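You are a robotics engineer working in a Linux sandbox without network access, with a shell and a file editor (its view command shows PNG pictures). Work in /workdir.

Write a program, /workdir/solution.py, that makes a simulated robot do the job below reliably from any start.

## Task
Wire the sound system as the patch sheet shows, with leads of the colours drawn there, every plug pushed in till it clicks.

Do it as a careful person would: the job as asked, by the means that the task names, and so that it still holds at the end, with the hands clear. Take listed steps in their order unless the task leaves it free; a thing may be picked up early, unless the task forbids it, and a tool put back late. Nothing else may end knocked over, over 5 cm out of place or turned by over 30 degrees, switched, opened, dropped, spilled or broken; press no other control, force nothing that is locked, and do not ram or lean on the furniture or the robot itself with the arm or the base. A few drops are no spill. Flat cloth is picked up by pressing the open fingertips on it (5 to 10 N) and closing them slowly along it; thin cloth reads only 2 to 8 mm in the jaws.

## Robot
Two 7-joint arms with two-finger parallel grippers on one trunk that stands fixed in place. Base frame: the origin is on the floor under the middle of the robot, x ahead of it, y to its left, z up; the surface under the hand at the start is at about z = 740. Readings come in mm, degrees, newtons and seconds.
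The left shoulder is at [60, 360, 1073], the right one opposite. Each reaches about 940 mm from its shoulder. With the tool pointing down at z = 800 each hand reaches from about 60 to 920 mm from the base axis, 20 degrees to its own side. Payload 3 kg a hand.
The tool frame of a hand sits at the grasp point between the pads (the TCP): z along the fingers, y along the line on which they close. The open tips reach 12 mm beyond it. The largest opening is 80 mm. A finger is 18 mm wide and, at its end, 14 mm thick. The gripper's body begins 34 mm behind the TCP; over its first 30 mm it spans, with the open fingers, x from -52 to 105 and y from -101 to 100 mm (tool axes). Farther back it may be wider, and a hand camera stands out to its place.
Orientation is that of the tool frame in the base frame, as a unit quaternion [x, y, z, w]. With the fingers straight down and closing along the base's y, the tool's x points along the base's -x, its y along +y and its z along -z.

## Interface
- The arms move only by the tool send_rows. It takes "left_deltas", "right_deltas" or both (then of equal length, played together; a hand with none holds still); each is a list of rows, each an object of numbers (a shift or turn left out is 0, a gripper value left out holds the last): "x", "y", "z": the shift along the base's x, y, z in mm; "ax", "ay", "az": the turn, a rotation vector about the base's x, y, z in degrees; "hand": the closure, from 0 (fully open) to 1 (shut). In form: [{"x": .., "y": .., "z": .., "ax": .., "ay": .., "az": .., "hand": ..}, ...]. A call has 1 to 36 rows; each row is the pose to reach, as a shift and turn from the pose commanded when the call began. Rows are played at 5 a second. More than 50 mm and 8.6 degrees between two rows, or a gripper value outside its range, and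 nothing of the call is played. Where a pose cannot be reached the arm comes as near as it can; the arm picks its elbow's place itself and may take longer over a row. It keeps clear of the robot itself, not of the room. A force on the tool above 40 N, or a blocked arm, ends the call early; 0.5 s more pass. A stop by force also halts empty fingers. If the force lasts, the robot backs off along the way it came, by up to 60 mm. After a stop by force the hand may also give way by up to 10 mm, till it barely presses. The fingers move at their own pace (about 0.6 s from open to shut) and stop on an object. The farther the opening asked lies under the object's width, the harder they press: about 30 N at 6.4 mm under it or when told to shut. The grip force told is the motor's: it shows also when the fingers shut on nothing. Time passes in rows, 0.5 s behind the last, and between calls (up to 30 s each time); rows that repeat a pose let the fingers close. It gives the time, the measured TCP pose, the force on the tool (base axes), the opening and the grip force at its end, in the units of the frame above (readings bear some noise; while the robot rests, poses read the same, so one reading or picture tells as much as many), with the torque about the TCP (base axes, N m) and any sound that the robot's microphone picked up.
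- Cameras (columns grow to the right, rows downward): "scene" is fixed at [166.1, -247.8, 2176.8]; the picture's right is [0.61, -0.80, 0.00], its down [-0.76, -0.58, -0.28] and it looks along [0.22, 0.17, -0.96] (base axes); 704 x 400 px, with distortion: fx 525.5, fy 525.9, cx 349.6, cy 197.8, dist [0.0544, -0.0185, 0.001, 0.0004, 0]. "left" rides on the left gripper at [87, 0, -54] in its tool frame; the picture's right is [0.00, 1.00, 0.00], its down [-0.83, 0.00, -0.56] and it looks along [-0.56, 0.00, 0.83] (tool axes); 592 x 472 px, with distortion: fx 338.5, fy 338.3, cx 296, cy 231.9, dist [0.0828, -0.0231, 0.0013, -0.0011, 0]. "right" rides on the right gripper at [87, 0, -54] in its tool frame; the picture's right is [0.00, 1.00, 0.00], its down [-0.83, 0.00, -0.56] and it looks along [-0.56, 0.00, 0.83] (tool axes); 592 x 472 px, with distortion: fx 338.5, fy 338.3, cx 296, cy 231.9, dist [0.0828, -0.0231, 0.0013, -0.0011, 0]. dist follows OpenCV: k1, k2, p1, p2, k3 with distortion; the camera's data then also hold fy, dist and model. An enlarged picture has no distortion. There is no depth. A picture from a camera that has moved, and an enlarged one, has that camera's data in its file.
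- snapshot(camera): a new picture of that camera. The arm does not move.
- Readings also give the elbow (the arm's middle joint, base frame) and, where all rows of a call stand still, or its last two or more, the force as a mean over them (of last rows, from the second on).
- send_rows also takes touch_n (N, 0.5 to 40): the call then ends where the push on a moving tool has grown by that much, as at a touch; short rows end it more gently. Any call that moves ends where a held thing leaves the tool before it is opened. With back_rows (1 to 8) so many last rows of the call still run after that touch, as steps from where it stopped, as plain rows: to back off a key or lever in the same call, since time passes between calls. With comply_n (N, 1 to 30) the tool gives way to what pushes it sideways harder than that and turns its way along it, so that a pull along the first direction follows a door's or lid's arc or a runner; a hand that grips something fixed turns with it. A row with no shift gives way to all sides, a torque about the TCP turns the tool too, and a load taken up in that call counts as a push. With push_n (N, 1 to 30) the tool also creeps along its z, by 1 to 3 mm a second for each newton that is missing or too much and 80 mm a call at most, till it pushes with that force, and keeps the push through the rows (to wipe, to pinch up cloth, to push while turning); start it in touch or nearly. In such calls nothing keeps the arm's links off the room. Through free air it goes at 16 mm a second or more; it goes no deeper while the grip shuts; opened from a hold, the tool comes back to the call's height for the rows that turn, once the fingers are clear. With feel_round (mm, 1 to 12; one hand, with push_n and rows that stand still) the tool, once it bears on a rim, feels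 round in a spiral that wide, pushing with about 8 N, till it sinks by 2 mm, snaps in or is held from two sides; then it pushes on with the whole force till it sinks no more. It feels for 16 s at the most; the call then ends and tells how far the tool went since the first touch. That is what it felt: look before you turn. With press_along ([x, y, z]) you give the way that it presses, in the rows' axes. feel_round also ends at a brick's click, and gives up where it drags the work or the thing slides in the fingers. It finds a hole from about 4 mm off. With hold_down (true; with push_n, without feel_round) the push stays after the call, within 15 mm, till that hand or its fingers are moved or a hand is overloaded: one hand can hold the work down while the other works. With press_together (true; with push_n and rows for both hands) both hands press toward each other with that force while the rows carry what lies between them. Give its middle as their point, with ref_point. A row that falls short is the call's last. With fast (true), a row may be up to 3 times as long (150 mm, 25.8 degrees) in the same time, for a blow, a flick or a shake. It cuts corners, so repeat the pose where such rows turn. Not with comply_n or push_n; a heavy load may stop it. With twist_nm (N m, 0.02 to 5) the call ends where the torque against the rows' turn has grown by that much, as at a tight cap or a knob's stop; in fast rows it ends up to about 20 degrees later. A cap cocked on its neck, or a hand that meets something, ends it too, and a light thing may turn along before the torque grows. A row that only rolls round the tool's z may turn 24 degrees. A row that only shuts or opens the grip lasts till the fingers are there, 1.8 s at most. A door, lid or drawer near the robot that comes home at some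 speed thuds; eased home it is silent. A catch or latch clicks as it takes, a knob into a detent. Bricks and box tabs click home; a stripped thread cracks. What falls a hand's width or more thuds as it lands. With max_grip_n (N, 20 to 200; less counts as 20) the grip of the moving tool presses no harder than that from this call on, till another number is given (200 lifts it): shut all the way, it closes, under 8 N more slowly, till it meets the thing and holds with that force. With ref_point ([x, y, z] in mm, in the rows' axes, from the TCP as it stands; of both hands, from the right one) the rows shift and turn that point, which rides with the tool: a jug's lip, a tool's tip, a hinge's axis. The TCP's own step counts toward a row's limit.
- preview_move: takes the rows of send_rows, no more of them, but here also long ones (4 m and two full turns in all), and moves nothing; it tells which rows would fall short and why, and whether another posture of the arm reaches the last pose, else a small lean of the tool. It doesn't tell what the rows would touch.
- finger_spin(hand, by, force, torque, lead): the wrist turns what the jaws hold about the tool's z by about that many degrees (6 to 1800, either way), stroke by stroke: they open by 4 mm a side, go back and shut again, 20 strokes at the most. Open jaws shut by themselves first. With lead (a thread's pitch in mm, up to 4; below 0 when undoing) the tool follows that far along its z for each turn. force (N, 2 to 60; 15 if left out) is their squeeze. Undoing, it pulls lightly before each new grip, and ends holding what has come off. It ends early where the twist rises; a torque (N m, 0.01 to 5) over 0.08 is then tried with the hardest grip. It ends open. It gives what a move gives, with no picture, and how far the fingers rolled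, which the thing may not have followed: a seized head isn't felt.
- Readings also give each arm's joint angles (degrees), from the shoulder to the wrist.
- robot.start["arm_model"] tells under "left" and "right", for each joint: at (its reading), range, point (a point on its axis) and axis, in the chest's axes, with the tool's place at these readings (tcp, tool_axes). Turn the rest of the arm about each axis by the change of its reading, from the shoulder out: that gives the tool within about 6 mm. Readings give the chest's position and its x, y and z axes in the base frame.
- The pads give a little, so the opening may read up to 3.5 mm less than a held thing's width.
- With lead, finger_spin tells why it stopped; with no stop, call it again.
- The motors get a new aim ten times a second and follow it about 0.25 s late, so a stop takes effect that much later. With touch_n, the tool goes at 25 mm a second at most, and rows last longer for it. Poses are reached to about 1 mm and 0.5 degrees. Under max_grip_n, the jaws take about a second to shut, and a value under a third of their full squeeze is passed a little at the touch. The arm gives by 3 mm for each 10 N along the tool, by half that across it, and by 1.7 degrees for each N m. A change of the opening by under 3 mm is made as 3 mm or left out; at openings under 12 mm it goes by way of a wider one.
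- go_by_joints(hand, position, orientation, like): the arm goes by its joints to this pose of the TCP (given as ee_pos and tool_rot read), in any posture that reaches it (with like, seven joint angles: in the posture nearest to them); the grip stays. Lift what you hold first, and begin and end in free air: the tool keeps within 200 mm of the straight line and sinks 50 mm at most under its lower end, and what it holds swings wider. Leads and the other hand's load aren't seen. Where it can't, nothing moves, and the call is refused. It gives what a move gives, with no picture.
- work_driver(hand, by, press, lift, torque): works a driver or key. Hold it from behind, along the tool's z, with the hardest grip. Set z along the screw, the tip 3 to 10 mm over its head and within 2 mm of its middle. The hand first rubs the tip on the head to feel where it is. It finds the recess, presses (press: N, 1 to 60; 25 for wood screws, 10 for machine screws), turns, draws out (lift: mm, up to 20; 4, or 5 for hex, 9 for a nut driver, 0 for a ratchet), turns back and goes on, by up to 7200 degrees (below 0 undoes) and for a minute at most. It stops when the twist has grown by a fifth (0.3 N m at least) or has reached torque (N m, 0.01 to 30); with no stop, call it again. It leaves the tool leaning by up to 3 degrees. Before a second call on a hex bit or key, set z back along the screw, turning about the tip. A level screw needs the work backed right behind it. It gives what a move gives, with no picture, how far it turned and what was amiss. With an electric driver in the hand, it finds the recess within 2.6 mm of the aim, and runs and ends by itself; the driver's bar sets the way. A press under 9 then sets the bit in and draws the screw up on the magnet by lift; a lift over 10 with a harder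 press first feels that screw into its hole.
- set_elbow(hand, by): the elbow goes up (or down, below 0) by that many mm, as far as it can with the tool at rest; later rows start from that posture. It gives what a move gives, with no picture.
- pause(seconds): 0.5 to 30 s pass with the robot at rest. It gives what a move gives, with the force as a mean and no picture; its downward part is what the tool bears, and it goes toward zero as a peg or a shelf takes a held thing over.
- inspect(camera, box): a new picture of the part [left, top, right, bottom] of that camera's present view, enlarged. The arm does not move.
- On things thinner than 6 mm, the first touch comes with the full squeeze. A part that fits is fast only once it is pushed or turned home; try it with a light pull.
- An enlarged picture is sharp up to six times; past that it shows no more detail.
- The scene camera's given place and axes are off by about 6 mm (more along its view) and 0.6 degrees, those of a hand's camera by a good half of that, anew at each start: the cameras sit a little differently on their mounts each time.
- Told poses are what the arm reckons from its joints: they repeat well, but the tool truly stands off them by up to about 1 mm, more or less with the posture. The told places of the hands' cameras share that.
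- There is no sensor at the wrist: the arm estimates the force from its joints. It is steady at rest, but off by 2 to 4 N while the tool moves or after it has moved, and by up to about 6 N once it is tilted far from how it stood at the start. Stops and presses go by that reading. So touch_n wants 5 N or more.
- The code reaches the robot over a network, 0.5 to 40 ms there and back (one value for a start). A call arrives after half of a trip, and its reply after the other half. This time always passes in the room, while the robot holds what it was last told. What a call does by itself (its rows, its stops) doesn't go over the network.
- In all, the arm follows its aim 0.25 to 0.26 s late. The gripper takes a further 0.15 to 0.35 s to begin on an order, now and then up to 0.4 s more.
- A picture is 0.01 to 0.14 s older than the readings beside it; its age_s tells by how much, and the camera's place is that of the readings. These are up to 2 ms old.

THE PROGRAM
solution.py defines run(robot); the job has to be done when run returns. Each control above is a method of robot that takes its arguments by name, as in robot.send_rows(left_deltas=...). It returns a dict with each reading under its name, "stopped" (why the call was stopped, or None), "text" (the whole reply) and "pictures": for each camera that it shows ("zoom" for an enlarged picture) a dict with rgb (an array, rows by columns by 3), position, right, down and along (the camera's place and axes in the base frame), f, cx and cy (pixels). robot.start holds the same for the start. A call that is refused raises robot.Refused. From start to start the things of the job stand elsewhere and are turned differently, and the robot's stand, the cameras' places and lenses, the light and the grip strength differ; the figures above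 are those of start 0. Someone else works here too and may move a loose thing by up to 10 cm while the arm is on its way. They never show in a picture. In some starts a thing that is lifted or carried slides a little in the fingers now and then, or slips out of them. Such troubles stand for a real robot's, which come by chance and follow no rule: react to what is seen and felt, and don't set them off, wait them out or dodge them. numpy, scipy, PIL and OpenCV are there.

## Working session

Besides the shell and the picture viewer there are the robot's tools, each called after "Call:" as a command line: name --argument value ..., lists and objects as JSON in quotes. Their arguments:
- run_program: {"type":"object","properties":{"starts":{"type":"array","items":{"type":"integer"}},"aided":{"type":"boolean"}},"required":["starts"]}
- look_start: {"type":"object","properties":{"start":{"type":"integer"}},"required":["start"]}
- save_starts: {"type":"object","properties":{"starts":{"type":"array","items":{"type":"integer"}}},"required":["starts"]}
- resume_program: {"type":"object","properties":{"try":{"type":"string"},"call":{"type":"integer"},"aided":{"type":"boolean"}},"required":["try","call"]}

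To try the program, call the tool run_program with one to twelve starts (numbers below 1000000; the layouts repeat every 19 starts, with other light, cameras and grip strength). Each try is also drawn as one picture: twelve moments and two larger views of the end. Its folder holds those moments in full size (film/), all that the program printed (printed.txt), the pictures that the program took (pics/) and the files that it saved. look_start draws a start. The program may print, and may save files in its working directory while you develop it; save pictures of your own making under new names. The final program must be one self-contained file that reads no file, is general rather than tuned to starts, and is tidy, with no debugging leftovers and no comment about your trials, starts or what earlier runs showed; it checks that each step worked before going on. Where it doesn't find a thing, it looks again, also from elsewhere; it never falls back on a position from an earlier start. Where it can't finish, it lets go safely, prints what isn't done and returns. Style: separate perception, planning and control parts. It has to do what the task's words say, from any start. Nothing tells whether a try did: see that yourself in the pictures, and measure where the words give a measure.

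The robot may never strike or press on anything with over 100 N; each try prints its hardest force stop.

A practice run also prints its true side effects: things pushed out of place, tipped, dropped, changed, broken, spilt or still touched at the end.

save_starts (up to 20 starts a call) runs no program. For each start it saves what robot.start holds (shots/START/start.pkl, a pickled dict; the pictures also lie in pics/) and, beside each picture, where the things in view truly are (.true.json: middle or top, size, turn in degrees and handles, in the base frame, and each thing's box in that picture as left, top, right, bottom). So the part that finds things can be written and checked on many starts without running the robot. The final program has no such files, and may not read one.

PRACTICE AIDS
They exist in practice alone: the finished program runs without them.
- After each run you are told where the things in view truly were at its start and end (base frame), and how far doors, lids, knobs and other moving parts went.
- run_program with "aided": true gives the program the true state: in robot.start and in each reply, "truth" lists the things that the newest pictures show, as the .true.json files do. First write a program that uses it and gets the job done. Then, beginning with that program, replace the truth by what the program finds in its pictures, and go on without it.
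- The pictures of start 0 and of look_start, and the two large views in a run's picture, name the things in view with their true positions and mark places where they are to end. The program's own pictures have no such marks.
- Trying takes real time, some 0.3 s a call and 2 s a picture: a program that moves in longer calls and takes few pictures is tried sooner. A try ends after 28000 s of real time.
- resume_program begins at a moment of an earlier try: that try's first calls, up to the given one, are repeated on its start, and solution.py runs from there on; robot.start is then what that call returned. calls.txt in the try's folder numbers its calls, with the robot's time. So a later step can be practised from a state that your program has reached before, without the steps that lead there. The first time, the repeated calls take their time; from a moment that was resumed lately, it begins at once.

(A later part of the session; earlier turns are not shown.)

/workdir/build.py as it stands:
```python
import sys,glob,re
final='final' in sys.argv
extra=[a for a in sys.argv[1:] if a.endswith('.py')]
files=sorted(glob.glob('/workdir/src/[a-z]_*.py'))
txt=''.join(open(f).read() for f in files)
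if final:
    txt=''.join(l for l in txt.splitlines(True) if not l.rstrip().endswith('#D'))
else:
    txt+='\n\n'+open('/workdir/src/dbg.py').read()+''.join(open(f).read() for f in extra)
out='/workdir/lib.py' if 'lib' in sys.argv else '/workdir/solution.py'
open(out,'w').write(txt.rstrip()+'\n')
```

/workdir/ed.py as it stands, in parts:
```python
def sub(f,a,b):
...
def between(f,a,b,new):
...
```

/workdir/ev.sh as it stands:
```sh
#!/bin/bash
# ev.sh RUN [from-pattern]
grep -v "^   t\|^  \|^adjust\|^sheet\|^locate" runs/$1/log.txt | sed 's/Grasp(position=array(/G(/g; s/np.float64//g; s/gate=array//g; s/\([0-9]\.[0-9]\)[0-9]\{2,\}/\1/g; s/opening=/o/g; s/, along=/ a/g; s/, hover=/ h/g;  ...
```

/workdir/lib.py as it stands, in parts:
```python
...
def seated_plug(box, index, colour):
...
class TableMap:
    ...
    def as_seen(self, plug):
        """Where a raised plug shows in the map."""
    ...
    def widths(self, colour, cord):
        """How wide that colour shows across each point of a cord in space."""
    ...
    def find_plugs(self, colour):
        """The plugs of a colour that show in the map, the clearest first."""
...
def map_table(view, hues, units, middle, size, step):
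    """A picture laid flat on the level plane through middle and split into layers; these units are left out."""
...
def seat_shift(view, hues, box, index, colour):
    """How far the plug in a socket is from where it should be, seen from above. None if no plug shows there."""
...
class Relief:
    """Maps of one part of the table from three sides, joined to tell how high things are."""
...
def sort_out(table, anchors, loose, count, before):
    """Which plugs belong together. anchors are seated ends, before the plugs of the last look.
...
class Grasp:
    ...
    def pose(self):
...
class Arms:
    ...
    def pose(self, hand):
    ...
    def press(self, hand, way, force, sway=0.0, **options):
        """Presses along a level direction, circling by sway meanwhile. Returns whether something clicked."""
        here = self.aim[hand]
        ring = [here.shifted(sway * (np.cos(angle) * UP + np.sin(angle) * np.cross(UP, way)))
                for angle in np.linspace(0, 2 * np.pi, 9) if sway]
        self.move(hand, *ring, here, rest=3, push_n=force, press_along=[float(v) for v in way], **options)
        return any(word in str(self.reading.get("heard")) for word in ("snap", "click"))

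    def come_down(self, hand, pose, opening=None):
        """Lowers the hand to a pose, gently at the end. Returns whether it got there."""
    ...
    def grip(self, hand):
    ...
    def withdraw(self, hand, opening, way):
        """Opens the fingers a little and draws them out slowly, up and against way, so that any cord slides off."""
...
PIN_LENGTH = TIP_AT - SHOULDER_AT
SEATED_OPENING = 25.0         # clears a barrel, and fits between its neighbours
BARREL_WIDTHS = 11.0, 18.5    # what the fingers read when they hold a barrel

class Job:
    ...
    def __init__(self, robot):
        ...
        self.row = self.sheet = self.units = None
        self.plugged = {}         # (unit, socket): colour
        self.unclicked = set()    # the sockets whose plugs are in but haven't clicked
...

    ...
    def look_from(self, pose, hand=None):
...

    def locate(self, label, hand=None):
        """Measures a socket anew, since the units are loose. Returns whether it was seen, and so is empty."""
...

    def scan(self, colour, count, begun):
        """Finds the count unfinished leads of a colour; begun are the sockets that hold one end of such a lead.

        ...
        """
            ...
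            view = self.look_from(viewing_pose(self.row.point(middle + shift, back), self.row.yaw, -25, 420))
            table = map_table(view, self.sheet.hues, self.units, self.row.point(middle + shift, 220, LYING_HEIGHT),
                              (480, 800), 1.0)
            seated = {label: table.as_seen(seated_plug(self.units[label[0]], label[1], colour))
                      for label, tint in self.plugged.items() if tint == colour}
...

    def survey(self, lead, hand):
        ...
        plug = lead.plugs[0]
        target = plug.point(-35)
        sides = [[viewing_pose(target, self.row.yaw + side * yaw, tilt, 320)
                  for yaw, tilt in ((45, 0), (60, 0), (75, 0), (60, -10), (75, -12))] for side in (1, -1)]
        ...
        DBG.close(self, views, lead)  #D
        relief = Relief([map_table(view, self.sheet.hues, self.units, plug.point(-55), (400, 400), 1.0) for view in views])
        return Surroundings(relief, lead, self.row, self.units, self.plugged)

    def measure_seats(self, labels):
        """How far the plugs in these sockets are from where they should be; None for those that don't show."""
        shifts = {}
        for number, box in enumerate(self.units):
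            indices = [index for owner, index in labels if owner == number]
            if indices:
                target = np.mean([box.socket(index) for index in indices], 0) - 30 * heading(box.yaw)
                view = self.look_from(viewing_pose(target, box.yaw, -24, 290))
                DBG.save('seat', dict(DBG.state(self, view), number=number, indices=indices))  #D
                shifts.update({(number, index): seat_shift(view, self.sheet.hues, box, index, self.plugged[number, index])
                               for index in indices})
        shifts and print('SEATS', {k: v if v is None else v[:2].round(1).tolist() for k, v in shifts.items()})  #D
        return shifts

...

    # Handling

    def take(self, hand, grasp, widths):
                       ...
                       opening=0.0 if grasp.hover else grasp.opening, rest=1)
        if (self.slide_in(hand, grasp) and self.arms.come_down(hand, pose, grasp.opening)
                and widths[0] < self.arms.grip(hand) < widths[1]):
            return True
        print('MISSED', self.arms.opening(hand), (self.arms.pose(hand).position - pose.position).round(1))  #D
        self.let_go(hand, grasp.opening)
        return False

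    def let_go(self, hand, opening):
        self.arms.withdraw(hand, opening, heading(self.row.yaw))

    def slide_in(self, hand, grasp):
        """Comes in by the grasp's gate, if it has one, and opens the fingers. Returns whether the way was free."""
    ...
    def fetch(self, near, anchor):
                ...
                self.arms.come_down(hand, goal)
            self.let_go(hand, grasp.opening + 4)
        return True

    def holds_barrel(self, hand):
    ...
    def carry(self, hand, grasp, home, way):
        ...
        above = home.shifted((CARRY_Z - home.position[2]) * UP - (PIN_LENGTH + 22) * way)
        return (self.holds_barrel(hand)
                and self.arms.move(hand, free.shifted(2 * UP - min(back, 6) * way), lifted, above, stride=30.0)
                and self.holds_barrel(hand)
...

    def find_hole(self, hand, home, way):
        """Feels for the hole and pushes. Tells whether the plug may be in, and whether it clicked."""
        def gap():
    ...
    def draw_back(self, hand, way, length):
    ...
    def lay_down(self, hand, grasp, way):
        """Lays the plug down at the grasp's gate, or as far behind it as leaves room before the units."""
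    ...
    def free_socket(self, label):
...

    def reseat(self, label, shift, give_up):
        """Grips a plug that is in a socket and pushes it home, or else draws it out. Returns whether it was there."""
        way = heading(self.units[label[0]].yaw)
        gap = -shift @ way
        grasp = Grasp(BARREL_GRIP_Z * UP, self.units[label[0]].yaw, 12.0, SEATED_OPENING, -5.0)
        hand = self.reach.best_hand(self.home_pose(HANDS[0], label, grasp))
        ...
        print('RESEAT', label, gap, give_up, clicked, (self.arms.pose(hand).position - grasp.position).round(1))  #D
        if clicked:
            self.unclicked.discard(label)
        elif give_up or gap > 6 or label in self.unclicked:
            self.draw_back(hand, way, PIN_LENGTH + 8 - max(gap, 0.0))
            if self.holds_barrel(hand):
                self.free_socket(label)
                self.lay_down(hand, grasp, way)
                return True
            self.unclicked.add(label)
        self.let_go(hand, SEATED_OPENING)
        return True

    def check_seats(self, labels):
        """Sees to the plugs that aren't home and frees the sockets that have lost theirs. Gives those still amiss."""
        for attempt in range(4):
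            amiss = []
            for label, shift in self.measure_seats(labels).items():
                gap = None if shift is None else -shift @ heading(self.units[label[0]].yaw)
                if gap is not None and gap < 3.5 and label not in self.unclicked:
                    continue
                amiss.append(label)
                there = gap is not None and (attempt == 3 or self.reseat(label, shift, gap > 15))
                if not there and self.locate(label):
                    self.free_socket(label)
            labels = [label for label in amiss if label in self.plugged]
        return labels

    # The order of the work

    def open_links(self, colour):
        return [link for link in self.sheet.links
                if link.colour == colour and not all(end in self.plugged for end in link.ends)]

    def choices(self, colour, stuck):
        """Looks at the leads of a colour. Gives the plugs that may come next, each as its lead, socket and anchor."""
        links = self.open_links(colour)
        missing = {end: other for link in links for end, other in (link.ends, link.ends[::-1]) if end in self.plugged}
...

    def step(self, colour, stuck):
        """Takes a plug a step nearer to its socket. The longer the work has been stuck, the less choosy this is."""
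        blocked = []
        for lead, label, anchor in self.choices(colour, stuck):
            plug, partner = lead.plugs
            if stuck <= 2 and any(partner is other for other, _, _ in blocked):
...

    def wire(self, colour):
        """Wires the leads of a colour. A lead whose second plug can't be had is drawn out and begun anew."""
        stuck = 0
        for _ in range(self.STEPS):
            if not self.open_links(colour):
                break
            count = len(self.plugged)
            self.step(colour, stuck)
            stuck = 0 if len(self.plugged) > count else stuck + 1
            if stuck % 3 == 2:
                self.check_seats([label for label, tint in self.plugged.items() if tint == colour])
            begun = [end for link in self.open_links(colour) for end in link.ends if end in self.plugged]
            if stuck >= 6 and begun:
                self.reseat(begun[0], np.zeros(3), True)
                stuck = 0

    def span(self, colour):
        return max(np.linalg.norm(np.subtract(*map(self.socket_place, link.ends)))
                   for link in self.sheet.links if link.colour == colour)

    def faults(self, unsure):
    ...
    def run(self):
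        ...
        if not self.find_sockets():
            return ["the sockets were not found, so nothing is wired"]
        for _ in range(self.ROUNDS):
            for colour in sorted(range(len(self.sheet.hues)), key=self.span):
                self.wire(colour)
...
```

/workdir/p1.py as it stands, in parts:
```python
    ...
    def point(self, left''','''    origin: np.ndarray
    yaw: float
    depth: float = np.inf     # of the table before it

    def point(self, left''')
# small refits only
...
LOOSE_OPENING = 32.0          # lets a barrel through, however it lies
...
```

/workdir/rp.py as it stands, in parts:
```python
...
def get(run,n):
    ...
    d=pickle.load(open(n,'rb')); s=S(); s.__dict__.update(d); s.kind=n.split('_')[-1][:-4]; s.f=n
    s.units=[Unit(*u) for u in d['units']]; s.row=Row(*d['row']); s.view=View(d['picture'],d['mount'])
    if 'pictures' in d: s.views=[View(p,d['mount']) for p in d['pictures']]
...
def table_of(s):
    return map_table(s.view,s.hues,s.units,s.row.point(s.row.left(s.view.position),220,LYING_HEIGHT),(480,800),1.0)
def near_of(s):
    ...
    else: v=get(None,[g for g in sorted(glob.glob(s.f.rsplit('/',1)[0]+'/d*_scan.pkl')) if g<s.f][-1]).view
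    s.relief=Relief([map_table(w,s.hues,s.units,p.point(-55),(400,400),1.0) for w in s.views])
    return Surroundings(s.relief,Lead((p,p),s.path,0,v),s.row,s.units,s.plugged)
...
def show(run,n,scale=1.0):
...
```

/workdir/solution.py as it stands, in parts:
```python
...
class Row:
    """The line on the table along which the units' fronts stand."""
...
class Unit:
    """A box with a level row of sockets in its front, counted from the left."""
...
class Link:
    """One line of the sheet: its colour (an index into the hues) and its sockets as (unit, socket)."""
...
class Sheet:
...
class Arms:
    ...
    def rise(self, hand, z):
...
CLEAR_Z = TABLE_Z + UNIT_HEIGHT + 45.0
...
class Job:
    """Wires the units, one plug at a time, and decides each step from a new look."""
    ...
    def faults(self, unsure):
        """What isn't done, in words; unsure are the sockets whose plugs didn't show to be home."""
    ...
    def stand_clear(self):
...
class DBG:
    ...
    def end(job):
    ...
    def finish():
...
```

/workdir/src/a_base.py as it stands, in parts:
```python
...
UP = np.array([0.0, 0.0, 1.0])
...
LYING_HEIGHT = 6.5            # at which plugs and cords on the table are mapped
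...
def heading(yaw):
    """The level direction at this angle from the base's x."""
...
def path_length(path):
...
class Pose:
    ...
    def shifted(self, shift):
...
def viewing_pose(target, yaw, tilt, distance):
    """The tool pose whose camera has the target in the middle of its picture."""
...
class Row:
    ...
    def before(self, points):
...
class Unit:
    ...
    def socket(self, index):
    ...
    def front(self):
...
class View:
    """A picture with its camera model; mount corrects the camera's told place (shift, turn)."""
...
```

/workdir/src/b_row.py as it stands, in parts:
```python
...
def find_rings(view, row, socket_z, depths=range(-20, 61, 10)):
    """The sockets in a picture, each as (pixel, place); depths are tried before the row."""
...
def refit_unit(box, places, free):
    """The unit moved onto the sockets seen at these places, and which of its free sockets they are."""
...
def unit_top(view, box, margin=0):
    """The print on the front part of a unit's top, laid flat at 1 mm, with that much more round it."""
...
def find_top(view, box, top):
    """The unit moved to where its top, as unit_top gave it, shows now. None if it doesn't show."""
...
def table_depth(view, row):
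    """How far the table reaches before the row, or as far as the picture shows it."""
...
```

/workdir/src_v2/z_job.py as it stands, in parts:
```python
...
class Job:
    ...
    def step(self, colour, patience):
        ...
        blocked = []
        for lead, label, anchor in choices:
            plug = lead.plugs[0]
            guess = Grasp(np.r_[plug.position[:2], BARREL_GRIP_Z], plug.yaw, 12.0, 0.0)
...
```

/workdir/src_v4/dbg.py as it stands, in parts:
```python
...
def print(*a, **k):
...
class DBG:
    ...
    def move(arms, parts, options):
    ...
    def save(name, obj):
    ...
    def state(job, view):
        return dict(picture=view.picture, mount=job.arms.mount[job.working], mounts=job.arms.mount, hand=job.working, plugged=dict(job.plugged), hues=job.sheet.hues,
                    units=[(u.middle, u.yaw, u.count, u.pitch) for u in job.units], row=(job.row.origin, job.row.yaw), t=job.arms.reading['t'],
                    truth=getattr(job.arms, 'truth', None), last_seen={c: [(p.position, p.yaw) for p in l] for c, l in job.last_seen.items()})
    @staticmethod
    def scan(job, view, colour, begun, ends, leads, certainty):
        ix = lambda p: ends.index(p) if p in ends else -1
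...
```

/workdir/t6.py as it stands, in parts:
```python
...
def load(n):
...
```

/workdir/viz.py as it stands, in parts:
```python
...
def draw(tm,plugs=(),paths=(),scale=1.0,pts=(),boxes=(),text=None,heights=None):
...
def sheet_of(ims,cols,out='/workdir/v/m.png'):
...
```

```bash
cd /workdir && cat >> p1.py <<'E'
sub(Y,'''        return any(word in str(self.reading.get("heard")) for word in ("snap", "click"))
''','''        return self.heard("snap") or self.heard("click")

    def heard(self, sound):
        return sound in str(self.reading.get("heard"))
''')
sub(Z,'''        self.plugged = {} ''','''        self.tops = []            # how each unit's top looks
        self.plugged = {} ''')
between(Z,'    def locate(','    def scan(','''    def look_down_on(self, box, distance=290):
        return self.look_from(viewing_pose(box.middle - 30 * heading(box.yaw), box.yaw, -24, distance))

    def learn_table(self):
        """Notes how far the table reaches, and what the units look like from above."""
        view = self.look_from(viewing_pose(self.row.point(0, 170), self.row.yaw, -25, 420))
        self.row.depth = table_depth(view, self.row)
        self.tops = [unit_top(self.look_down_on(box), box) for box in self.units]
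        print('DEPTH', self.row.depth)  #D

    def track_unit(self, number):
        """Follows a unit, which is loose, to where it stands now. Gives a near view of it from above."""
        for distance in (290, 290, 400, 290):
            box = self.units[number]
            view = self.look_down_on(box, distance)
            found = find_top(view, box, self.tops[number])
            self.units[number] = found or box
            if not found or np.linalg.norm(found.middle - box.middle) > 2.5: print('TRACK', number, found and (found.middle - box.middle, found.yaw - box.yaw))  #D
            if found and distance < 300 and np.linalg.norm(found.middle - box.middle) < 30:
                break
        return view

    def locate(self, label, hand=None):
        """Measures a socket anew. Returns whether it was seen, and so is empty."""
        number, index = label
        for attempt, yaw in enumerate((0, 0, 25, -25)):
            if attempt == 1:
                self.track_unit(number)
            box = self.units[number]
            view = self.look_from(viewing_pose(box.socket(index), box.yaw + yaw, 8, 215), hand)
            places = [place for _, place in find_rings(view, box.front(), box.middle[2], range(-20, 21, 10))]
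            free = [k for k in range(box.count) if (number, k) not in self.plugged or k == index]
            moved, seen = refit_unit(box, places, free)
            print('locate', label, sorted(seen), (moved.socket(index) - box.socket(index)).round(1), round(moved.yaw, 1))  #D
            if index in seen and (attempt or np.linalg.norm(moved.middle - box.middle) < 6):
                self.units[number] = moved
                return True
        return False

''')
sub(Z,'''            table = map_table(view, self.sheet.hues, self.units, self.row.point(middle + shift, 220, LYING_HEIGHT),
                              (480, 800), 1.0)
''','''            table = self.map_of(view, self.row.point(middle + shift, 220, LYING_HEIGHT), (480, 800))
''')
sub(Z,'''    def scan(self''','''    def map_of(self, view, middle, size):
        return map_table(view, self.sheet.hues, self.row, self.units, middle, size, 1.0)

    def scan(self''')
sub(Z,'''        target = plug.point(-35)
''','''        inward = max(self.row.before(plug.point(-35)) + 60 - self.row.depth, 0.0) * heading(self.row.yaw)
        target = plug.point(-35) + inward
''')
sub(Z,'''Relief([map_table(view, self.sheet.hues, self.units, plug.point(-55), (400, 400), 1.0) for view in views])''',
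 '''Relief([self.map_of(view, plug.point(-55) + inward, (400, 400)) for view in views])''')
between(Z,'    def measure_seats(','    # Handling','''    def measure_seats(self, labels):
        """How far the plugs in these sockets are from where they should be; None for those that don't show."""
        shifts = {}
        for number in sorted({number for number, _ in labels}):
            view = self.track_unit(number)
            DBG.save('seat', dict(DBG.state(self, view), number=number))  #D
            shifts.update({label: seat_shift(view, self.sheet.hues, self.units[number], label[1], self.plugged[label])
                           for label in labels if label[0] == number})
        shifts and print('SEATS', {k: v if v is None else v[:2].round(1).tolist() for k, v in shifts.items()})  #D
        return shifts

''')
sub(Z,'''        self.let_go(hand, grasp.opening)
        return False

    def let_go(self, hand, opening):
        self.arms.withdraw(hand, opening, heading(self.row.yaw))
''','''        self.let_go(hand, grasp.opening)
        return False

    def let_go(self, hand, opening):
        near_units = self.row.before(self.arms.pose(hand).position) < 200
        self.arms.withdraw(hand, opening, heading(self.row.yaw), 0.2 * near_units)
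''')
sub(Z,'self.let_go(hand, grasp.opening + 4)','self.let_go(hand, LOOSE_OPENING)')
sub(Z,'''        if (self.slide_in(hand, grasp) and self.arms.come_down(hand, pose, grasp.opening)
                and widths[0] < self.arms.grip(hand) < widths[1]):
            return True
''','''        width = 0.0
        if self.slide_in(hand, grasp) and self.arms.come_down(hand, pose, grasp.opening):
            width = self.arms.grip(hand)
        if widths[0] < width < widths[1]:
            return True
''')
sub(Z,'''        self.let_go(hand, grasp.opening)
        return False
''','''        self.let_go(hand, max(grasp.opening, width + 9))
        return False
''')
between(Z,'        return (self.holds_barrel(hand)\n','    def find_hole','''        legs = (free.shifted(2 * UP - min(back, 6) * way), lifted, above), (home.shifted(-(PIN_LENGTH + 5) * way),)
        return self.holds_barrel(hand) and all(
            self.arms.move(hand, *leg, stride=15.0, rest=1, touch_n=12.0) and self.holds_barrel(hand) for leg in legs)

''')
between(Z,'        if clicked:\n            self.unclicked.discard(label)','    # The order','''        if clicked:
            self.unclicked.discard(label)
        elif give_up or gap > 6 or label in self.unclicked:
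            self.draw_back(hand, way, PIN_LENGTH + 8 - max(gap, 0.0))
            if gap < SEATED_GAP and label not in self.unclicked and not self.arms.heard("pop"):
                self.arms.press(hand, way, 24.0)        # the unit came along, and goes back
            elif self.holds_barrel(hand):
                self.free_socket(label)
                self.lay_down(hand, grasp, way)
                return True
            else:
                self.unclicked.add(label)
        self.let_go(hand, SEATED_OPENING)
        return True

    def check_seats(self, labels):
        """Sees to the plugs that aren't home and frees the sockets that have lost theirs. Gives those still amiss."""
        def amiss(label, shift):
            return shift is None or label in self.unclicked or self.gap(label, shift) > SEATED_GAP

        unsure = []
        for label in [label for label, shift in self.measure_seats(labels).items() if amiss(label, shift)]:
            for attempt in range(4):
                shift = self.measure_seats([label])[label]
                if not amiss(label, shift):
                    break
                there = shift is not None and (attempt == 3 or self.reseat(label, shift, self.gap(label, shift) > 15))
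                if not there and self.locate(label):
                    self.free_socket(label)
                if label not in self.plugged:
                    break
            else:
                unsure.append(label)
        return unsure

''')
sub(Z,'''    def reseat(self''','''    def gap(self, label, shift):
        """How far a plug with this shift stands out of its socket."""
        return -shift @ heading(self.units[label[0]].yaw)

    def reseat(self''')
sub(Z,'''        gap = -shift @ way
''','''        gap = self.gap(label, shift)
''')
sub(Z,'''BARREL_WIDTHS = ''','''SEATED_GAP = 3.5              # a plug that seems to stand out by more isn't home
BARREL_WIDTHS = ''')
sub(Z,'''            return ["the sockets were not found, so nothing is wired"]
''','''            return ["the sockets were not found, so nothing is wired"]
        self.learn_table()
''')
# no unplugging unless the other plug lies on the table; stop when the leads don't show
between(Z,'    def wire(','    def span(','''    def wire(self, colour):
        """Wires the leads of a colour. A lead whose second plug shows but can't be had is drawn out and begun anew."""
        stuck = 0
        for _ in range(self.STEPS):
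            if not self.open_links(colour):
                break
            count, choices = len(self.plugged), self.choices(colour, stuck)
            self.step(colour, choices, stuck)
            stuck = 0 if len(self.plugged) > count else stuck + 1
            if stuck % 3 == 2:
                self.check_seats([label for label, tint in self.plugged.items() if tint == colour])
            if stuck > 2 and not choices:
                break
            begun = [end for link in self.open_links(colour) for end in link.ends if end in self.plugged]
            if stuck >= 6 and begun and all(lead.plugs[0].score > 0 for lead, _, _ in choices):
                self.track_unit(begun[0][0])
                self.reseat(begun[0], np.zeros(3), True)
                stuck = 0

''')
sub(Z,'''    def step(self, colour, stuck):''','''    def step(self, colour, choices, stuck):''')
sub(Z,'in self.choices(colour, stuck):\n            plug, partner','in choices:\n            plug, partner')
sub('src/dbg.py',"row=(job.row.origin, job.row.yaw)","row=(job.row.origin, job.row.yaw, job.row.depth), tops=job.tops")
sub('rp.py',"s.view=View(d['picture'],d['mount'])","s.view=View(d['picture'],d['mount']); s.row.depth=min(s.row.depth,350.0)")
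sub('rp.py',"map_table(s.view,s.hues,s.units,","map_table(s.view,s.hues,s.row,s.units,")
sub('rp.py',"map_table(w,s.hues,s.units,p.point(-55),","map_table(w,s.hues,s.row,s.units,p.point(-55)+max(s.row.before(p.point(-35))+60-s.row.depth,0)*heading(s.row.yaw),")
E
python3 p1.py && python3 build.py lib && python3 build.py && cat > e5.py <<'E'
from rp import *
ims=[]
for run,n in [('016_start110',k) for k in (32,33,35,39,45,51)]:
    s=get(run,n); tm=table_of(s); c=s.colour
    seated={l:tm.as_seen(seated_plug(s.units[l[0]],l[1],c)) for l,t in s.plugged.items() if t==c}
    loose=[p for p in tm.find_plugs(c) if not any(map(p.overlaps,seated.values()))]
    cert,leads=sort_out(tm,[seated[l] for l in s.begun],loose,2,[])
    print(n,cert,[(round(l.cost,1),round(path_length(l.path))) for l in leads])
    ims.append(draw(tm,[p for l in leads for p in l.plugs],[l.path for l in leads],0.55,text=str(n)))
sheet_of(ims,3)
E
python3 e5.py
```

```text
32 -10.0 [(25.0, 416), (np.float64(3.1), 416)]
33 -10.0 [(25.0, 416), (np.float64(3.1), 420)]
35 -30.0 [(25.0, 416), (30.0, 858)]
39 -10.0 [(25.0, 416), (np.float64(3.1), 416)]
45 -10.0 [(25.0, 416), (np.float64(2.7), 416)]
51 -10.0 [(25.0, 416), (np.float64(2.8), 420)]
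```

View /workdir/v/m.png

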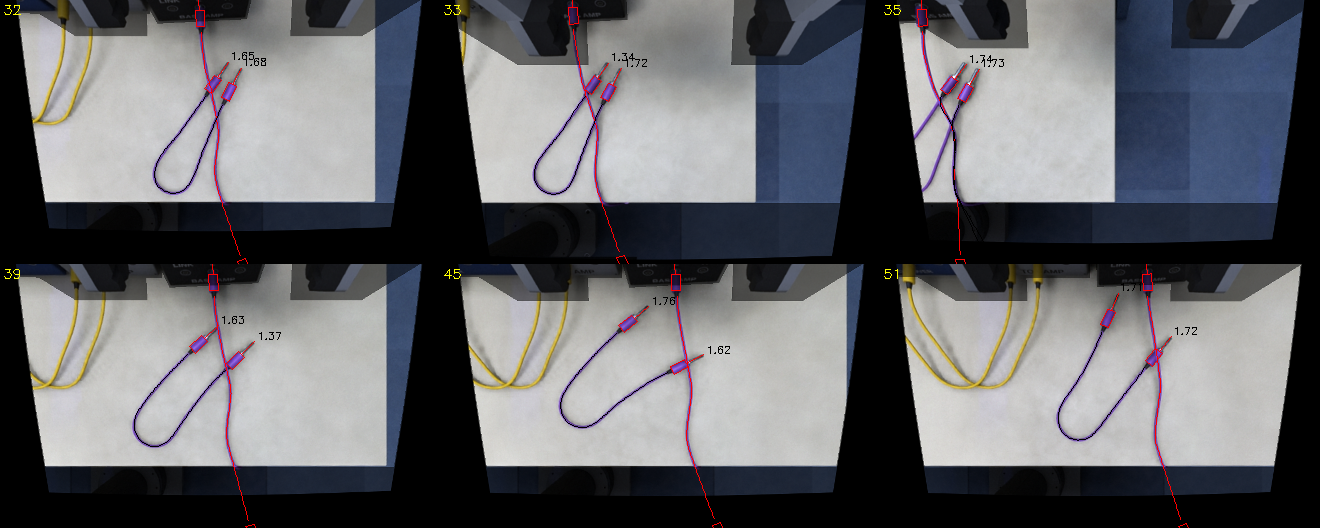

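```bash
cd /workdir && cat t_exp.py; grep -n "^ *[0-9]*[ .:].*52[01]\.\| 518\.\| 521\." runs/016_start110/calls.txt | head; head -3 runs/016_start110/calls.txt; grep -n " 74[0-4]\.[0-9]" runs/016_start108/calls.txt | head
```

```text
def run(robot):
    arms = Arms(robot); hand = 'right'
    from PIL import Image
    def shot(n):
        v = arms.look(hand); Image.fromarray(v.rgb[::-1, ::-1]).save(f'x{n}.png')
    shot(0)
    arms.move(hand, opening=80.0); shot(1)
    here = arms.aim[hand]
    arms.move(hand, Pose(here.position + [-70, 20, 40], tool_rotation(0, -10))); shot(2)
    try:
        arms.withdraw(hand, 80.0, heading(0))
    except Snagged as e:
        builtins.print(e)
    shot(3)
    builtins.print(open('log.txt').read())
264:264 518.6 s send_rows
265:265 521.5 s go_by_joints
266:266 521.5 s snapshot
1 1.6 s send_rows
2 1.6 s snapshot
3 1.6 s snapshot
371:371 741.2 s send_rows
372:372 741.9 s send_rows
373:373 744.2 s send_rows
```

```bash
cd /workdir && cat > mkexp.py <<'E'
import sys,pickle,glob,numpy as np,subprocess
# mkexp.py RUN N [extra python for job] : resume with the state of dump N
run,n=sys.argv[1],int(sys.argv[2]); extra=sys.argv[3] if len(sys.argv)>3 else ''
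d=pickle.load(open(glob.glob(f'/workdir/runs/{run}/d{n:03d}_*.pkl')[0],'rb'))
start=int(run.split('start')[1])%19
st=pickle.load(open(f'/workdir/shots/{start}/start.pkl','rb'))
L=lambda a:np.asarray(a).tolist()
open('/workdir/t_exp.py','w').write(f'''

def run(robot):
    robot.start.setdefault("arm_model", {st["arm_model"]!r})
    job = Job(robot)
    job.row = Row(np.array({L(d['row'][0])}), {float(d['row'][1])})
    job.units = [Unit(np.array(m), y, c, p) for m, y, c, p in {[(L(m),float(y),c,float(p)) for m,y,c,p in d['units']]}]
    job.arms.mount = {{h: np.array(m) for h, m in {({h:L(m) for h,m in d['mounts'].items()})}.items()}}
    job.sheet = Sheet([3, 6, 3, 3], {[float(h) for h in d['hues']]}, [Link(0, ((0, 1), (1, 0))), Link(0, ((0, 2), (1, 1))), Link(1, ((1, 2), (2, 0))), Link(1, ((1, 3), (2, 1))), Link(2, ((1, 4), (3, 1))), Link(2, ((1, 5), (3, 2)))])
    job.plugged = {d['plugged']!r}
    job.arms.rise({d['hand']!r}, CLEAR_Z + 100)
    job.learn_table()
    {extra}
    for _ in range(2):
        for colour in range(3):
            job.wire(colour)
        unsure = job.check_seats(list(job.plugged))
        if not job.faults([]):
            break
    DBG.end(job)
    job.stand_clear()
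    print("Not done", job.faults(unsure))
    DBG.finish()
''')
subprocess.run(['python3','build.py','t_exp.py'],cwd='/workdir')
E
python3 mkexp.py 016_start110 32 && python3 -m py_compile solution.py && tail -22 solution.py | cut -c1-150
```

```text
def run(robot):
    robot.start.setdefault("arm_model", {'left': {'at': [14.61, -13.83, 6.79, 138.18, 1.94, 55.6, 20.06], 'range': [[-164.0, 164.0], [-99.0, 99.0], [-
    job = Job(robot)
    job.row = Row(np.array([639.1802906824436, 16.407823392358225, 740.0]), 0.08785980354726869)
    job.units = [Unit(np.array(m), y, c, p) for m, y, c, p in [([639.7288984761722, 251.19990641445773, 786.0], 0.02697186261510179, 3, 44.95931406904
    job.arms.mount = {h: np.array(m) for h, m in {'left': [-0.3640878422795884, 5.048650765945237, 0.7806869904634568, 0.0912092279438862, -0.20932429
    job.sheet = Sheet([3, 6, 3, 3], [141.20628356933594, 47.66719055175781, 267.85015869140625], [Link(0, ((0, 1), (1, 0))), Link(0, ((0, 2), (1, 1)))
    job.plugged = {(0, 2): 0, (1, 1): 0, (1, 0): 0, (0, 1): 0, (2, 1): 1, (1, 3): 1, (2, 0): 1, (1, 2): 1, (3, 1): 2}
    job.arms.rise('right', CLEAR_Z + 100)
    job.learn_table()
    
    for _ in range(2):
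        for colour in range(3):
            job.wire(colour)
        unsure = job.check_seats(list(job.plugged))
        if not job.faults([]):
            break
    DBG.end(job)
    job.stand_clear()
    print("Not done", job.faults(unsure))
    DBG.finish()
```

Call:
resume_program --try "016_start110" --call 265

```text
start 110: the program ran to its end; ended at 2056 s after 726 calls; force stops 0; side effects: none; picture: runs/017_start110/film.png
truly, at the start (base frame, mm): jack lead middle [433.0, 254.0, 745.0]; jack plug middle [566.0, 307.0, 748.0], turned -80.0 degrees; jack plug middle [574.0, 238.0, 748.0], turned -82.0 degrees; jack lead middle [393.0, 187.0, 745.0]; jack plug middle [534.0, 184.0, 748.0], turned -106.0 degrees; jack plug middle [519.0, 115.0, 748.0], turned -106.0 degrees; jack lead middle [399.0, 43.0, 743.0]; jack plug middle [541.0, 37.0, 748.0], turned -106.0 degrees; jack plug middle [522.0, -28.0, 748.0], turned -106.0 degrees; jack lead middle [418.0, -119.0, 743.0]; jack plug middle [560.0, -123.0, 748.0], turned -105.0 degrees; jack plug middle [542.0, -189.0, 748.0], turned -105.0 degrees; jack lead middle [393.0, -238.0, 746.0]; jack plug middle [522.0, -226.0, 750.0], turned 103.0 degrees; jack plug middle [517.0, -297.0, 748.0], turned 60.0 degrees; jack lead middle [390.0, -364.0, 743.0]
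truly, at the end (base frame, mm): jack lead middle [499.0, 181.0, 767.0]; jack plug middle [634.0, 250.0, 786.0], turned -90.0 degrees; jack plug middle [634.0, 127.0, 786.0], turned -90.0 degrees; jack lead middle [510.0, 120.0, 766.0]; jack plug middle [634.0, 205.0, 786.0], turned -90.0 degrees; jack plug middle [634.0, 82.0, 786.0], turned -90.0 degrees; jack lead middle [506.0, -69.0, 765.0]; jack plug middle [634.0, 38.0, 786.0], turned -90.0 degrees; jack plug middle [634.0, -175.0, 786.0], turned -90.0 degrees; jack lead middle [506.0, -114.0, 764.0]; jack plug middle [634.0, -8.0, 786.0], turned -90.0 degrees; jack plug middle [634.0, -220.0, 786.0], turned -90.0 degrees; jack lead middle [495.0, -425.0, 754.0]; jack plug middle [605.0, -410.0, 752.0], turned -114.0 degrees; jack lead middle [379.0, -377.0, 743.0]; jack plug middle [497.0, -439.0, 748.0], turned -137.0 degrees
Not done ['socket 5 of unit 2 has no plug', 'socket 6 of unit 2 has no plug', 'socket 2 of unit 4 has no plug', 'socket 3 of unit 4 has no plug']
SUMMARY {'STEP': 32, 'SCAN': 144, 'FETCH': 29, 'MISSED': 1, 'PUSH': 3, 'snap': 1, 'RESEAT': 2, 'SNAG': 0, 'TRACK': 1, 'pop': 2, 'thud': 0} real 3186
```

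```bash
cd /workdir && ./ev.sh 017_start110 190 | grep -v "^CLOSE" | awk '/^SCAN/{c++; if(c%5==1)print; next} {print}' | head -70
```

```text
DEPTH 350.0
SCAN 1 2 [(3, 1)] [(626, -414, 3, 1.0), (492, -449, -26, 1.66), (506, -420, -34, 1.62)] -> [([0, -1], 25.0, 416), ([1, 2], 3.1, 420)] -10.0
STEP 2 (1, 4) right [ 169. -468.  746.] -164 1.39 stuck 0
GRASP inf False [0. 0. 0.] 0 0.0 None None
FETCH (G([ 366.51, -421.47,  753.6 ] y-4.7 t4.0, o14.0 a-205.0 h0.0, ([0., 0., 0.])), 'to', array([ 567., -581.,  757.]), 'lift', 10, 'cost', 139)
SCAN 7 2 [(3, 1)] [(626, -394, 3, 1.0), (505, -418, -36, 1.72), (491, -446, -27, 1.69), (367, -500, 165, 1.69)] -> [([3, 0], 5.7, 440), ([1, 2], 2.9, 416)] 20.0
STEP 2 (1, 4) right [ 367. -500.  746.] 165 1.35 stuck 1
GRASP inf True [2.  0.3 0. ] -2 1.51 None None
FETCH (G([ 522.64, -562.9 ,  757.5 ] y-48.4 t4.0, o14.0 a-173.0 h0.0, ([0., 0., 0.])), 'to', array([ 363., -483.,  757.]), 'lift', 50, 'cost', 41)
SEATS {(3, 1): [0.5, 0.0]}
UNWIND right [58.2, -11.8, -64.9, 121.5, -12.2, 89.0, -0.8] [7.4, -5.1, -16.9, 121.9, -5.3, 87.7, -7.8] 659.0 [-0.5 -0.4  0.5]
SCAN 14 2 [(3, 1)] [(628, -420, 3, 1.0), (506, -419, -32, 1.55), (492, -448, -29, 1.39)] -> [([0, -1], 25.0, 416), ([1, 2], 3.3, 420)] -10.0
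STEP 2 (1, 4) right [ 217. -476.  746.] -167 1.27 stuck 2
GRASP inf False [0. 0. 0.] 0 0.0 None None
FETCH (G([ 359.27, -469.49,  756.  ] y-44.5 t4.0, o14.0 a-149.0 h0.0, ([0., 0., 0.])), 'to', array([ 559., -569.,  757.]), 'lift', 50, 'cost', 92)
STEP 2 (1, 4) right [ 395. -545.  746.] 178 1.41 stuck 3
GRASP inf True [ 2.  -0.6  0. ] -354 1.44 None None
FETCH (G([ 561.56, -568.23,  759.  ] y-33.6 t4.0, o14.0 a-173.0 h0.0, ([0., 0., 0.])), 'to', array([ 381., -529.,  757.]), 'lift', 15, 'cost', 39)
SCAN 21 2 [(3, 1)] [(628, -362, 3, 1.0), (490, -446, -31, 1.68), (504, -416, -38, 1.66)] -> [([0, -1], 25.0, 308), ([1, 2], 30.0, 842)] -28.6
STEP 2 (1, 4) right [ 237. -551.  746.] -155 1.09 stuck 4
GRASP inf False [0. 0. 0.] 0 0.0 None None
FETCH (G([ 330.78, -509.  ,  757.  ] y21.8 t4.0, o14.0 a-101.0 h0.0, ([0., 0., 0.])), 'to', array([ 531., -509.,  757.]), 'lift', 50, 'cost', 86)
SEATS {(3, 1): [-0.3, 1.0]}
STEP 2 (1, 4) right [ 405. -530.  746.] -167 1.32 stuck 5
GRASP inf True [ 2.1 -0.2  0. ] 3 1.49 None None
FETCH (G([ 547.18, -518.98,  755.  ] y-28.5 t4.0, o14.0 a-141.0 h0.0, ([0., 0., 0.])), 'to', array([ 387., -519.,  757.]), 'lift', 50, 'cost', 37)
RESEAT (3, 1) -0.4 True False [ 0.5 -1.   0.4]
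SCAN 29 2 [] [(492, -395, 31, 1.61), (490, -448, -24, 1.6)] -> [([0, -1], 25.0, 416), ([1, -1], 25.0, 416)] -40.0
STEP 2 (3, 1) right [ 491. -394.  746.] 26 0.55 stuck 0
GRASP 1 True [1.4 0.1 0. ] 3 1.23 0 G([ 494.6 , -392.62,  754.5 ] y28.8 t12, o28 a2 h0.0, ([0., 0., 0.]))
PUSH (3, 1) True False [ 7.   6.8 -6.5] [0. 0. 0.]
TRACK 3 (array([16.09,  5.81,  0.  ]), (-1.0))
SEATS {(3, 1): None}
SEATS {(3, 1): None}
SCAN 38 2 [] [(492, -375, 18, 1.73), (489, -450, -24, 1.59)] -> [([0, -1], 25.0, 416), ([1, -1], 25.0, 416)] -40.0
STEP 2 (3, 1) right [ 491. -374.  746.] 17 0.56 stuck 1
GRASP 0 True [ 1.4 -0.4  0. ] 0 1.7 0 G([ 490.6 , -375.24,  754.5 ] y17.1 t12, o28 a-2 h0.0, ([0., 0., 0.]))
PUSH (3, 1) True True [ 3.5 -1.2  0.1] [ 0.   -0.58  0.05]
SCAN 45 2 [(3, 1)] [(648, -400, 0, 1.0), (490, -450, -25, 1.62)] -> [([0, -1], 25.0, 416), ([1, -1], 25.0, 416)] -40.0
STEP 2 (1, 4) right [ 191. -443.  746.] -157 1.38 stuck 0
GRASP inf False [0. 0. 0.] 0 0.0 None None
FETCH None
SCAN 51 2 [(3, 1)] [(648, -395, 0, 1.0), (489, -450, -25, 1.59)] -> [([0, -1], 25.0, 416), ([1, -1], 25.0, 416)] -40.0
STEP 2 (1, 4) right [ 191. -442.  746.] -157 1.38 stuck 1
GRASP inf False [0. 0. 0.] 0 0.0 None None
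FETCH None
SEATS {(3, 1): [0.3, 0.0]}
SCAN 58 2 [(3, 1)] [(648, -396, 0, 1.0), (490, -449, -25, 1.59)] -> [([0, -1], 25.0, 416), ([1, -1], 25.0, 416)] -40.0
STEP 2 (1, 4) right [ 191. -444.  746.] -157 1.38 stuck 2
GRASP inf False [0. 0. 0.] 0 0.0 None None
FETCH None
SCAN 64 2 [(3, 1)] [(648, -400, 0, 1.0), (489, -450, -25, 1.6)] -> [([0, -1], 25.0, 416), ([1, -1], 25.0, 416)] -40.0
STEP 2 (1, 4) right [ 190. -444.  746.] -158 1.38 stuck 3
GRASP inf False [0. 0. 0.] 0 0.0 None None
FETCH None
SCAN 70 2 [(3, 1)] [(648, -397, 0, 1.0), (489, -449, -23, 1.59)] -> [([0, -1], 25.0, 416), ([1, -1], 25.0, 416)] -40.0
STEP 2 (1, 4) right [ 196. -453.  746.] -152 1.36 stuck 4
GRASP inf False [0. 0. 0.] 0 0.0 None None
FETCH None
SEATS {(3, 1): [1.0, 1.0]}
SCAN 77 2 [(3, 1)] [(648, -397, 0, 1.0), (490, -449, -24, 1.64)] -> [([0, -1], 25.0, 416), ([1, -1], 25.0, 416)] -40.0
STEP 2 (1, 4) right [ 196. -454.  746.] -152 1.36 stuck 5
GRASP inf False [0. 0. 0.] 0 0.0 None None
FETCH None
SCAN 83 2 [(3, 1)] [(648, -396, 0, 1.0), (489, -450, -24, 1.63)] -> [([0, -1], 25.0, 416), ([1, -1], 25.0, 416)] -40.0
STEP 2 (1, 4) right [ 198. -457.  746.] -150 1.35 stuck 6
GRASP inf False [0. 0. 0.] 0 0.0 None None
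FETCH None
SCAN 89 2 [(3, 1)] [(648, -400, 0, 1.0), (489, -450, -24, 1.59)] -> [([0, -1], 25.0, 416), ([1, -1], 25.0, 416)] -40.0
STEP 2 (1, 4) right [ 195. -453.  746.] -153 1.36 stuck 7
```

```bash
cd /workdir && python3 - <<'E'
import glob,re,collections
import numpy as np
rows=[]
for f in sorted(glob.glob('runs/01[0-6]_start*/log.txt')):
    if any(k in f for k in ('016_start108','016_start110','013_start101','014_','015_')): continue
    L=[l for l in open(f) if l.startswith(('STEP','GRASP','FETCH'))]
    for i,l in enumerate(L):
        if l.startswith('STEP'):
            m=re.search(r'\[\s*(\S+)\s+(\S+)\s+\S+\] (-?\d+) (\S+) stuck (\d+)',l)
            g=L[i+1].split()[1]
            rows.append((f[5:-8],float(m[1]),float(m[2]),int(m[3]),float(m[4]),int(m[5]),g,L[i+2][:10] if i+2<len(L) else ''))
y=np.array([abs(r[3]) for r in rows]); print(len(rows),np.histogram(y,[0,30,60,90,110,130,181])[0])
print(collections.Counter(r[5] for r in rows))
for r in rows:
    if abs(r[3])>95 or r[5]>=3: print(r)
E
```

```text
Traceback (most recent call last):
  File "<stdin>", line 11, in <module>
TypeError: 'NoneType' object is not subscriptable
```

```bash
cd /workdir && python3 rp.py 017_start110 7 8 19 20 26 29 | cut -c1-100
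```

```text
(no output)
```

```bash
cd /workdir && python3 - <<'E'
import glob,re,collections
import numpy as np
rows=[]
for f in sorted(glob.glob('runs/01[0-6]_start*/log.txt')):
    if any(k in f for k in ('016_start108','016_start110','013_start101','014_','015_')): continue
    L=[l for l in open(f) if l.startswith(('STEP','GRASP','FETCH'))]
    for i,l in enumerate(L):
        if l.startswith('STEP'):
            m=re.search(r'\[\s*(\S+)\s+(\S+)\s+\S+\s*\] (-?\d+) (\S+) stuck (\d+)',l)
            if not m or i+1>=len(L): continue
            g=L[i+1].split()[1]
            rows.append((f[5:-8],float(m[1]),float(m[2]),int(m[3]),float(m[4]),int(m[5]),g[:4],L[i+2][:10] if i+2<len(L) else ''))
y=np.array([abs(r[3]) for r in rows]); print(len(rows),np.histogram(y,[0,30,60,90,110,130,181])[0])
print(collections.Counter(r[5] for r in rows))
for r in rows:
    if (abs(r[3])>95 or r[5]>=3) and not any(k in r[0] for k in ('t97','t116','t11/')): print(r)
E
```

```text
462 [266 145  43   6   1   1]
Counter({0: 403, 1: 35, 2: 11, 3: 5, 4: 5, 5: 3})
('012_start11', 632.0, 110.0, 42, 0.46, 3, 'inf', 'FETCH None')
('012_start11', 632.0, 110.0, 44, 0.46, 4, 'inf', 'FETCH None')
('012_start11', 632.0, 109.0, 42, 0.46, 5, 'inf', 'FETCH None')
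('012_start13', 436.0, -134.0, -101, 0.85, 1, '0', 'STEP 2 (3,')
('012_start15', 414.0, -524.0, -118, 0.95, 1, '0', 'STEP 2 (3,')
('012_start4', 442.0, -110.0, -53, 0.89, 3, '254', 'FETCH (Gra')
('012_start4', 467.0, -204.0, -47, 0.75, 4, '0', 'STEP 2 (3,')
('012_start7', 322.0, 51.0, 147, 0.6, 1, '0', 'STEP 2 (1,')
('013_start98', 310.0, 55.0, 101, 0.49, 1, '0', 'STEP 1 (2,')
('013_start99', 509.0, -191.0, -36, 0.65, 3, 'inf', 'FETCH (Gra')
('013_start99', 293.0, -91.0, -108, 1.08, 4, '2', 'STEP 2 (1,')
```

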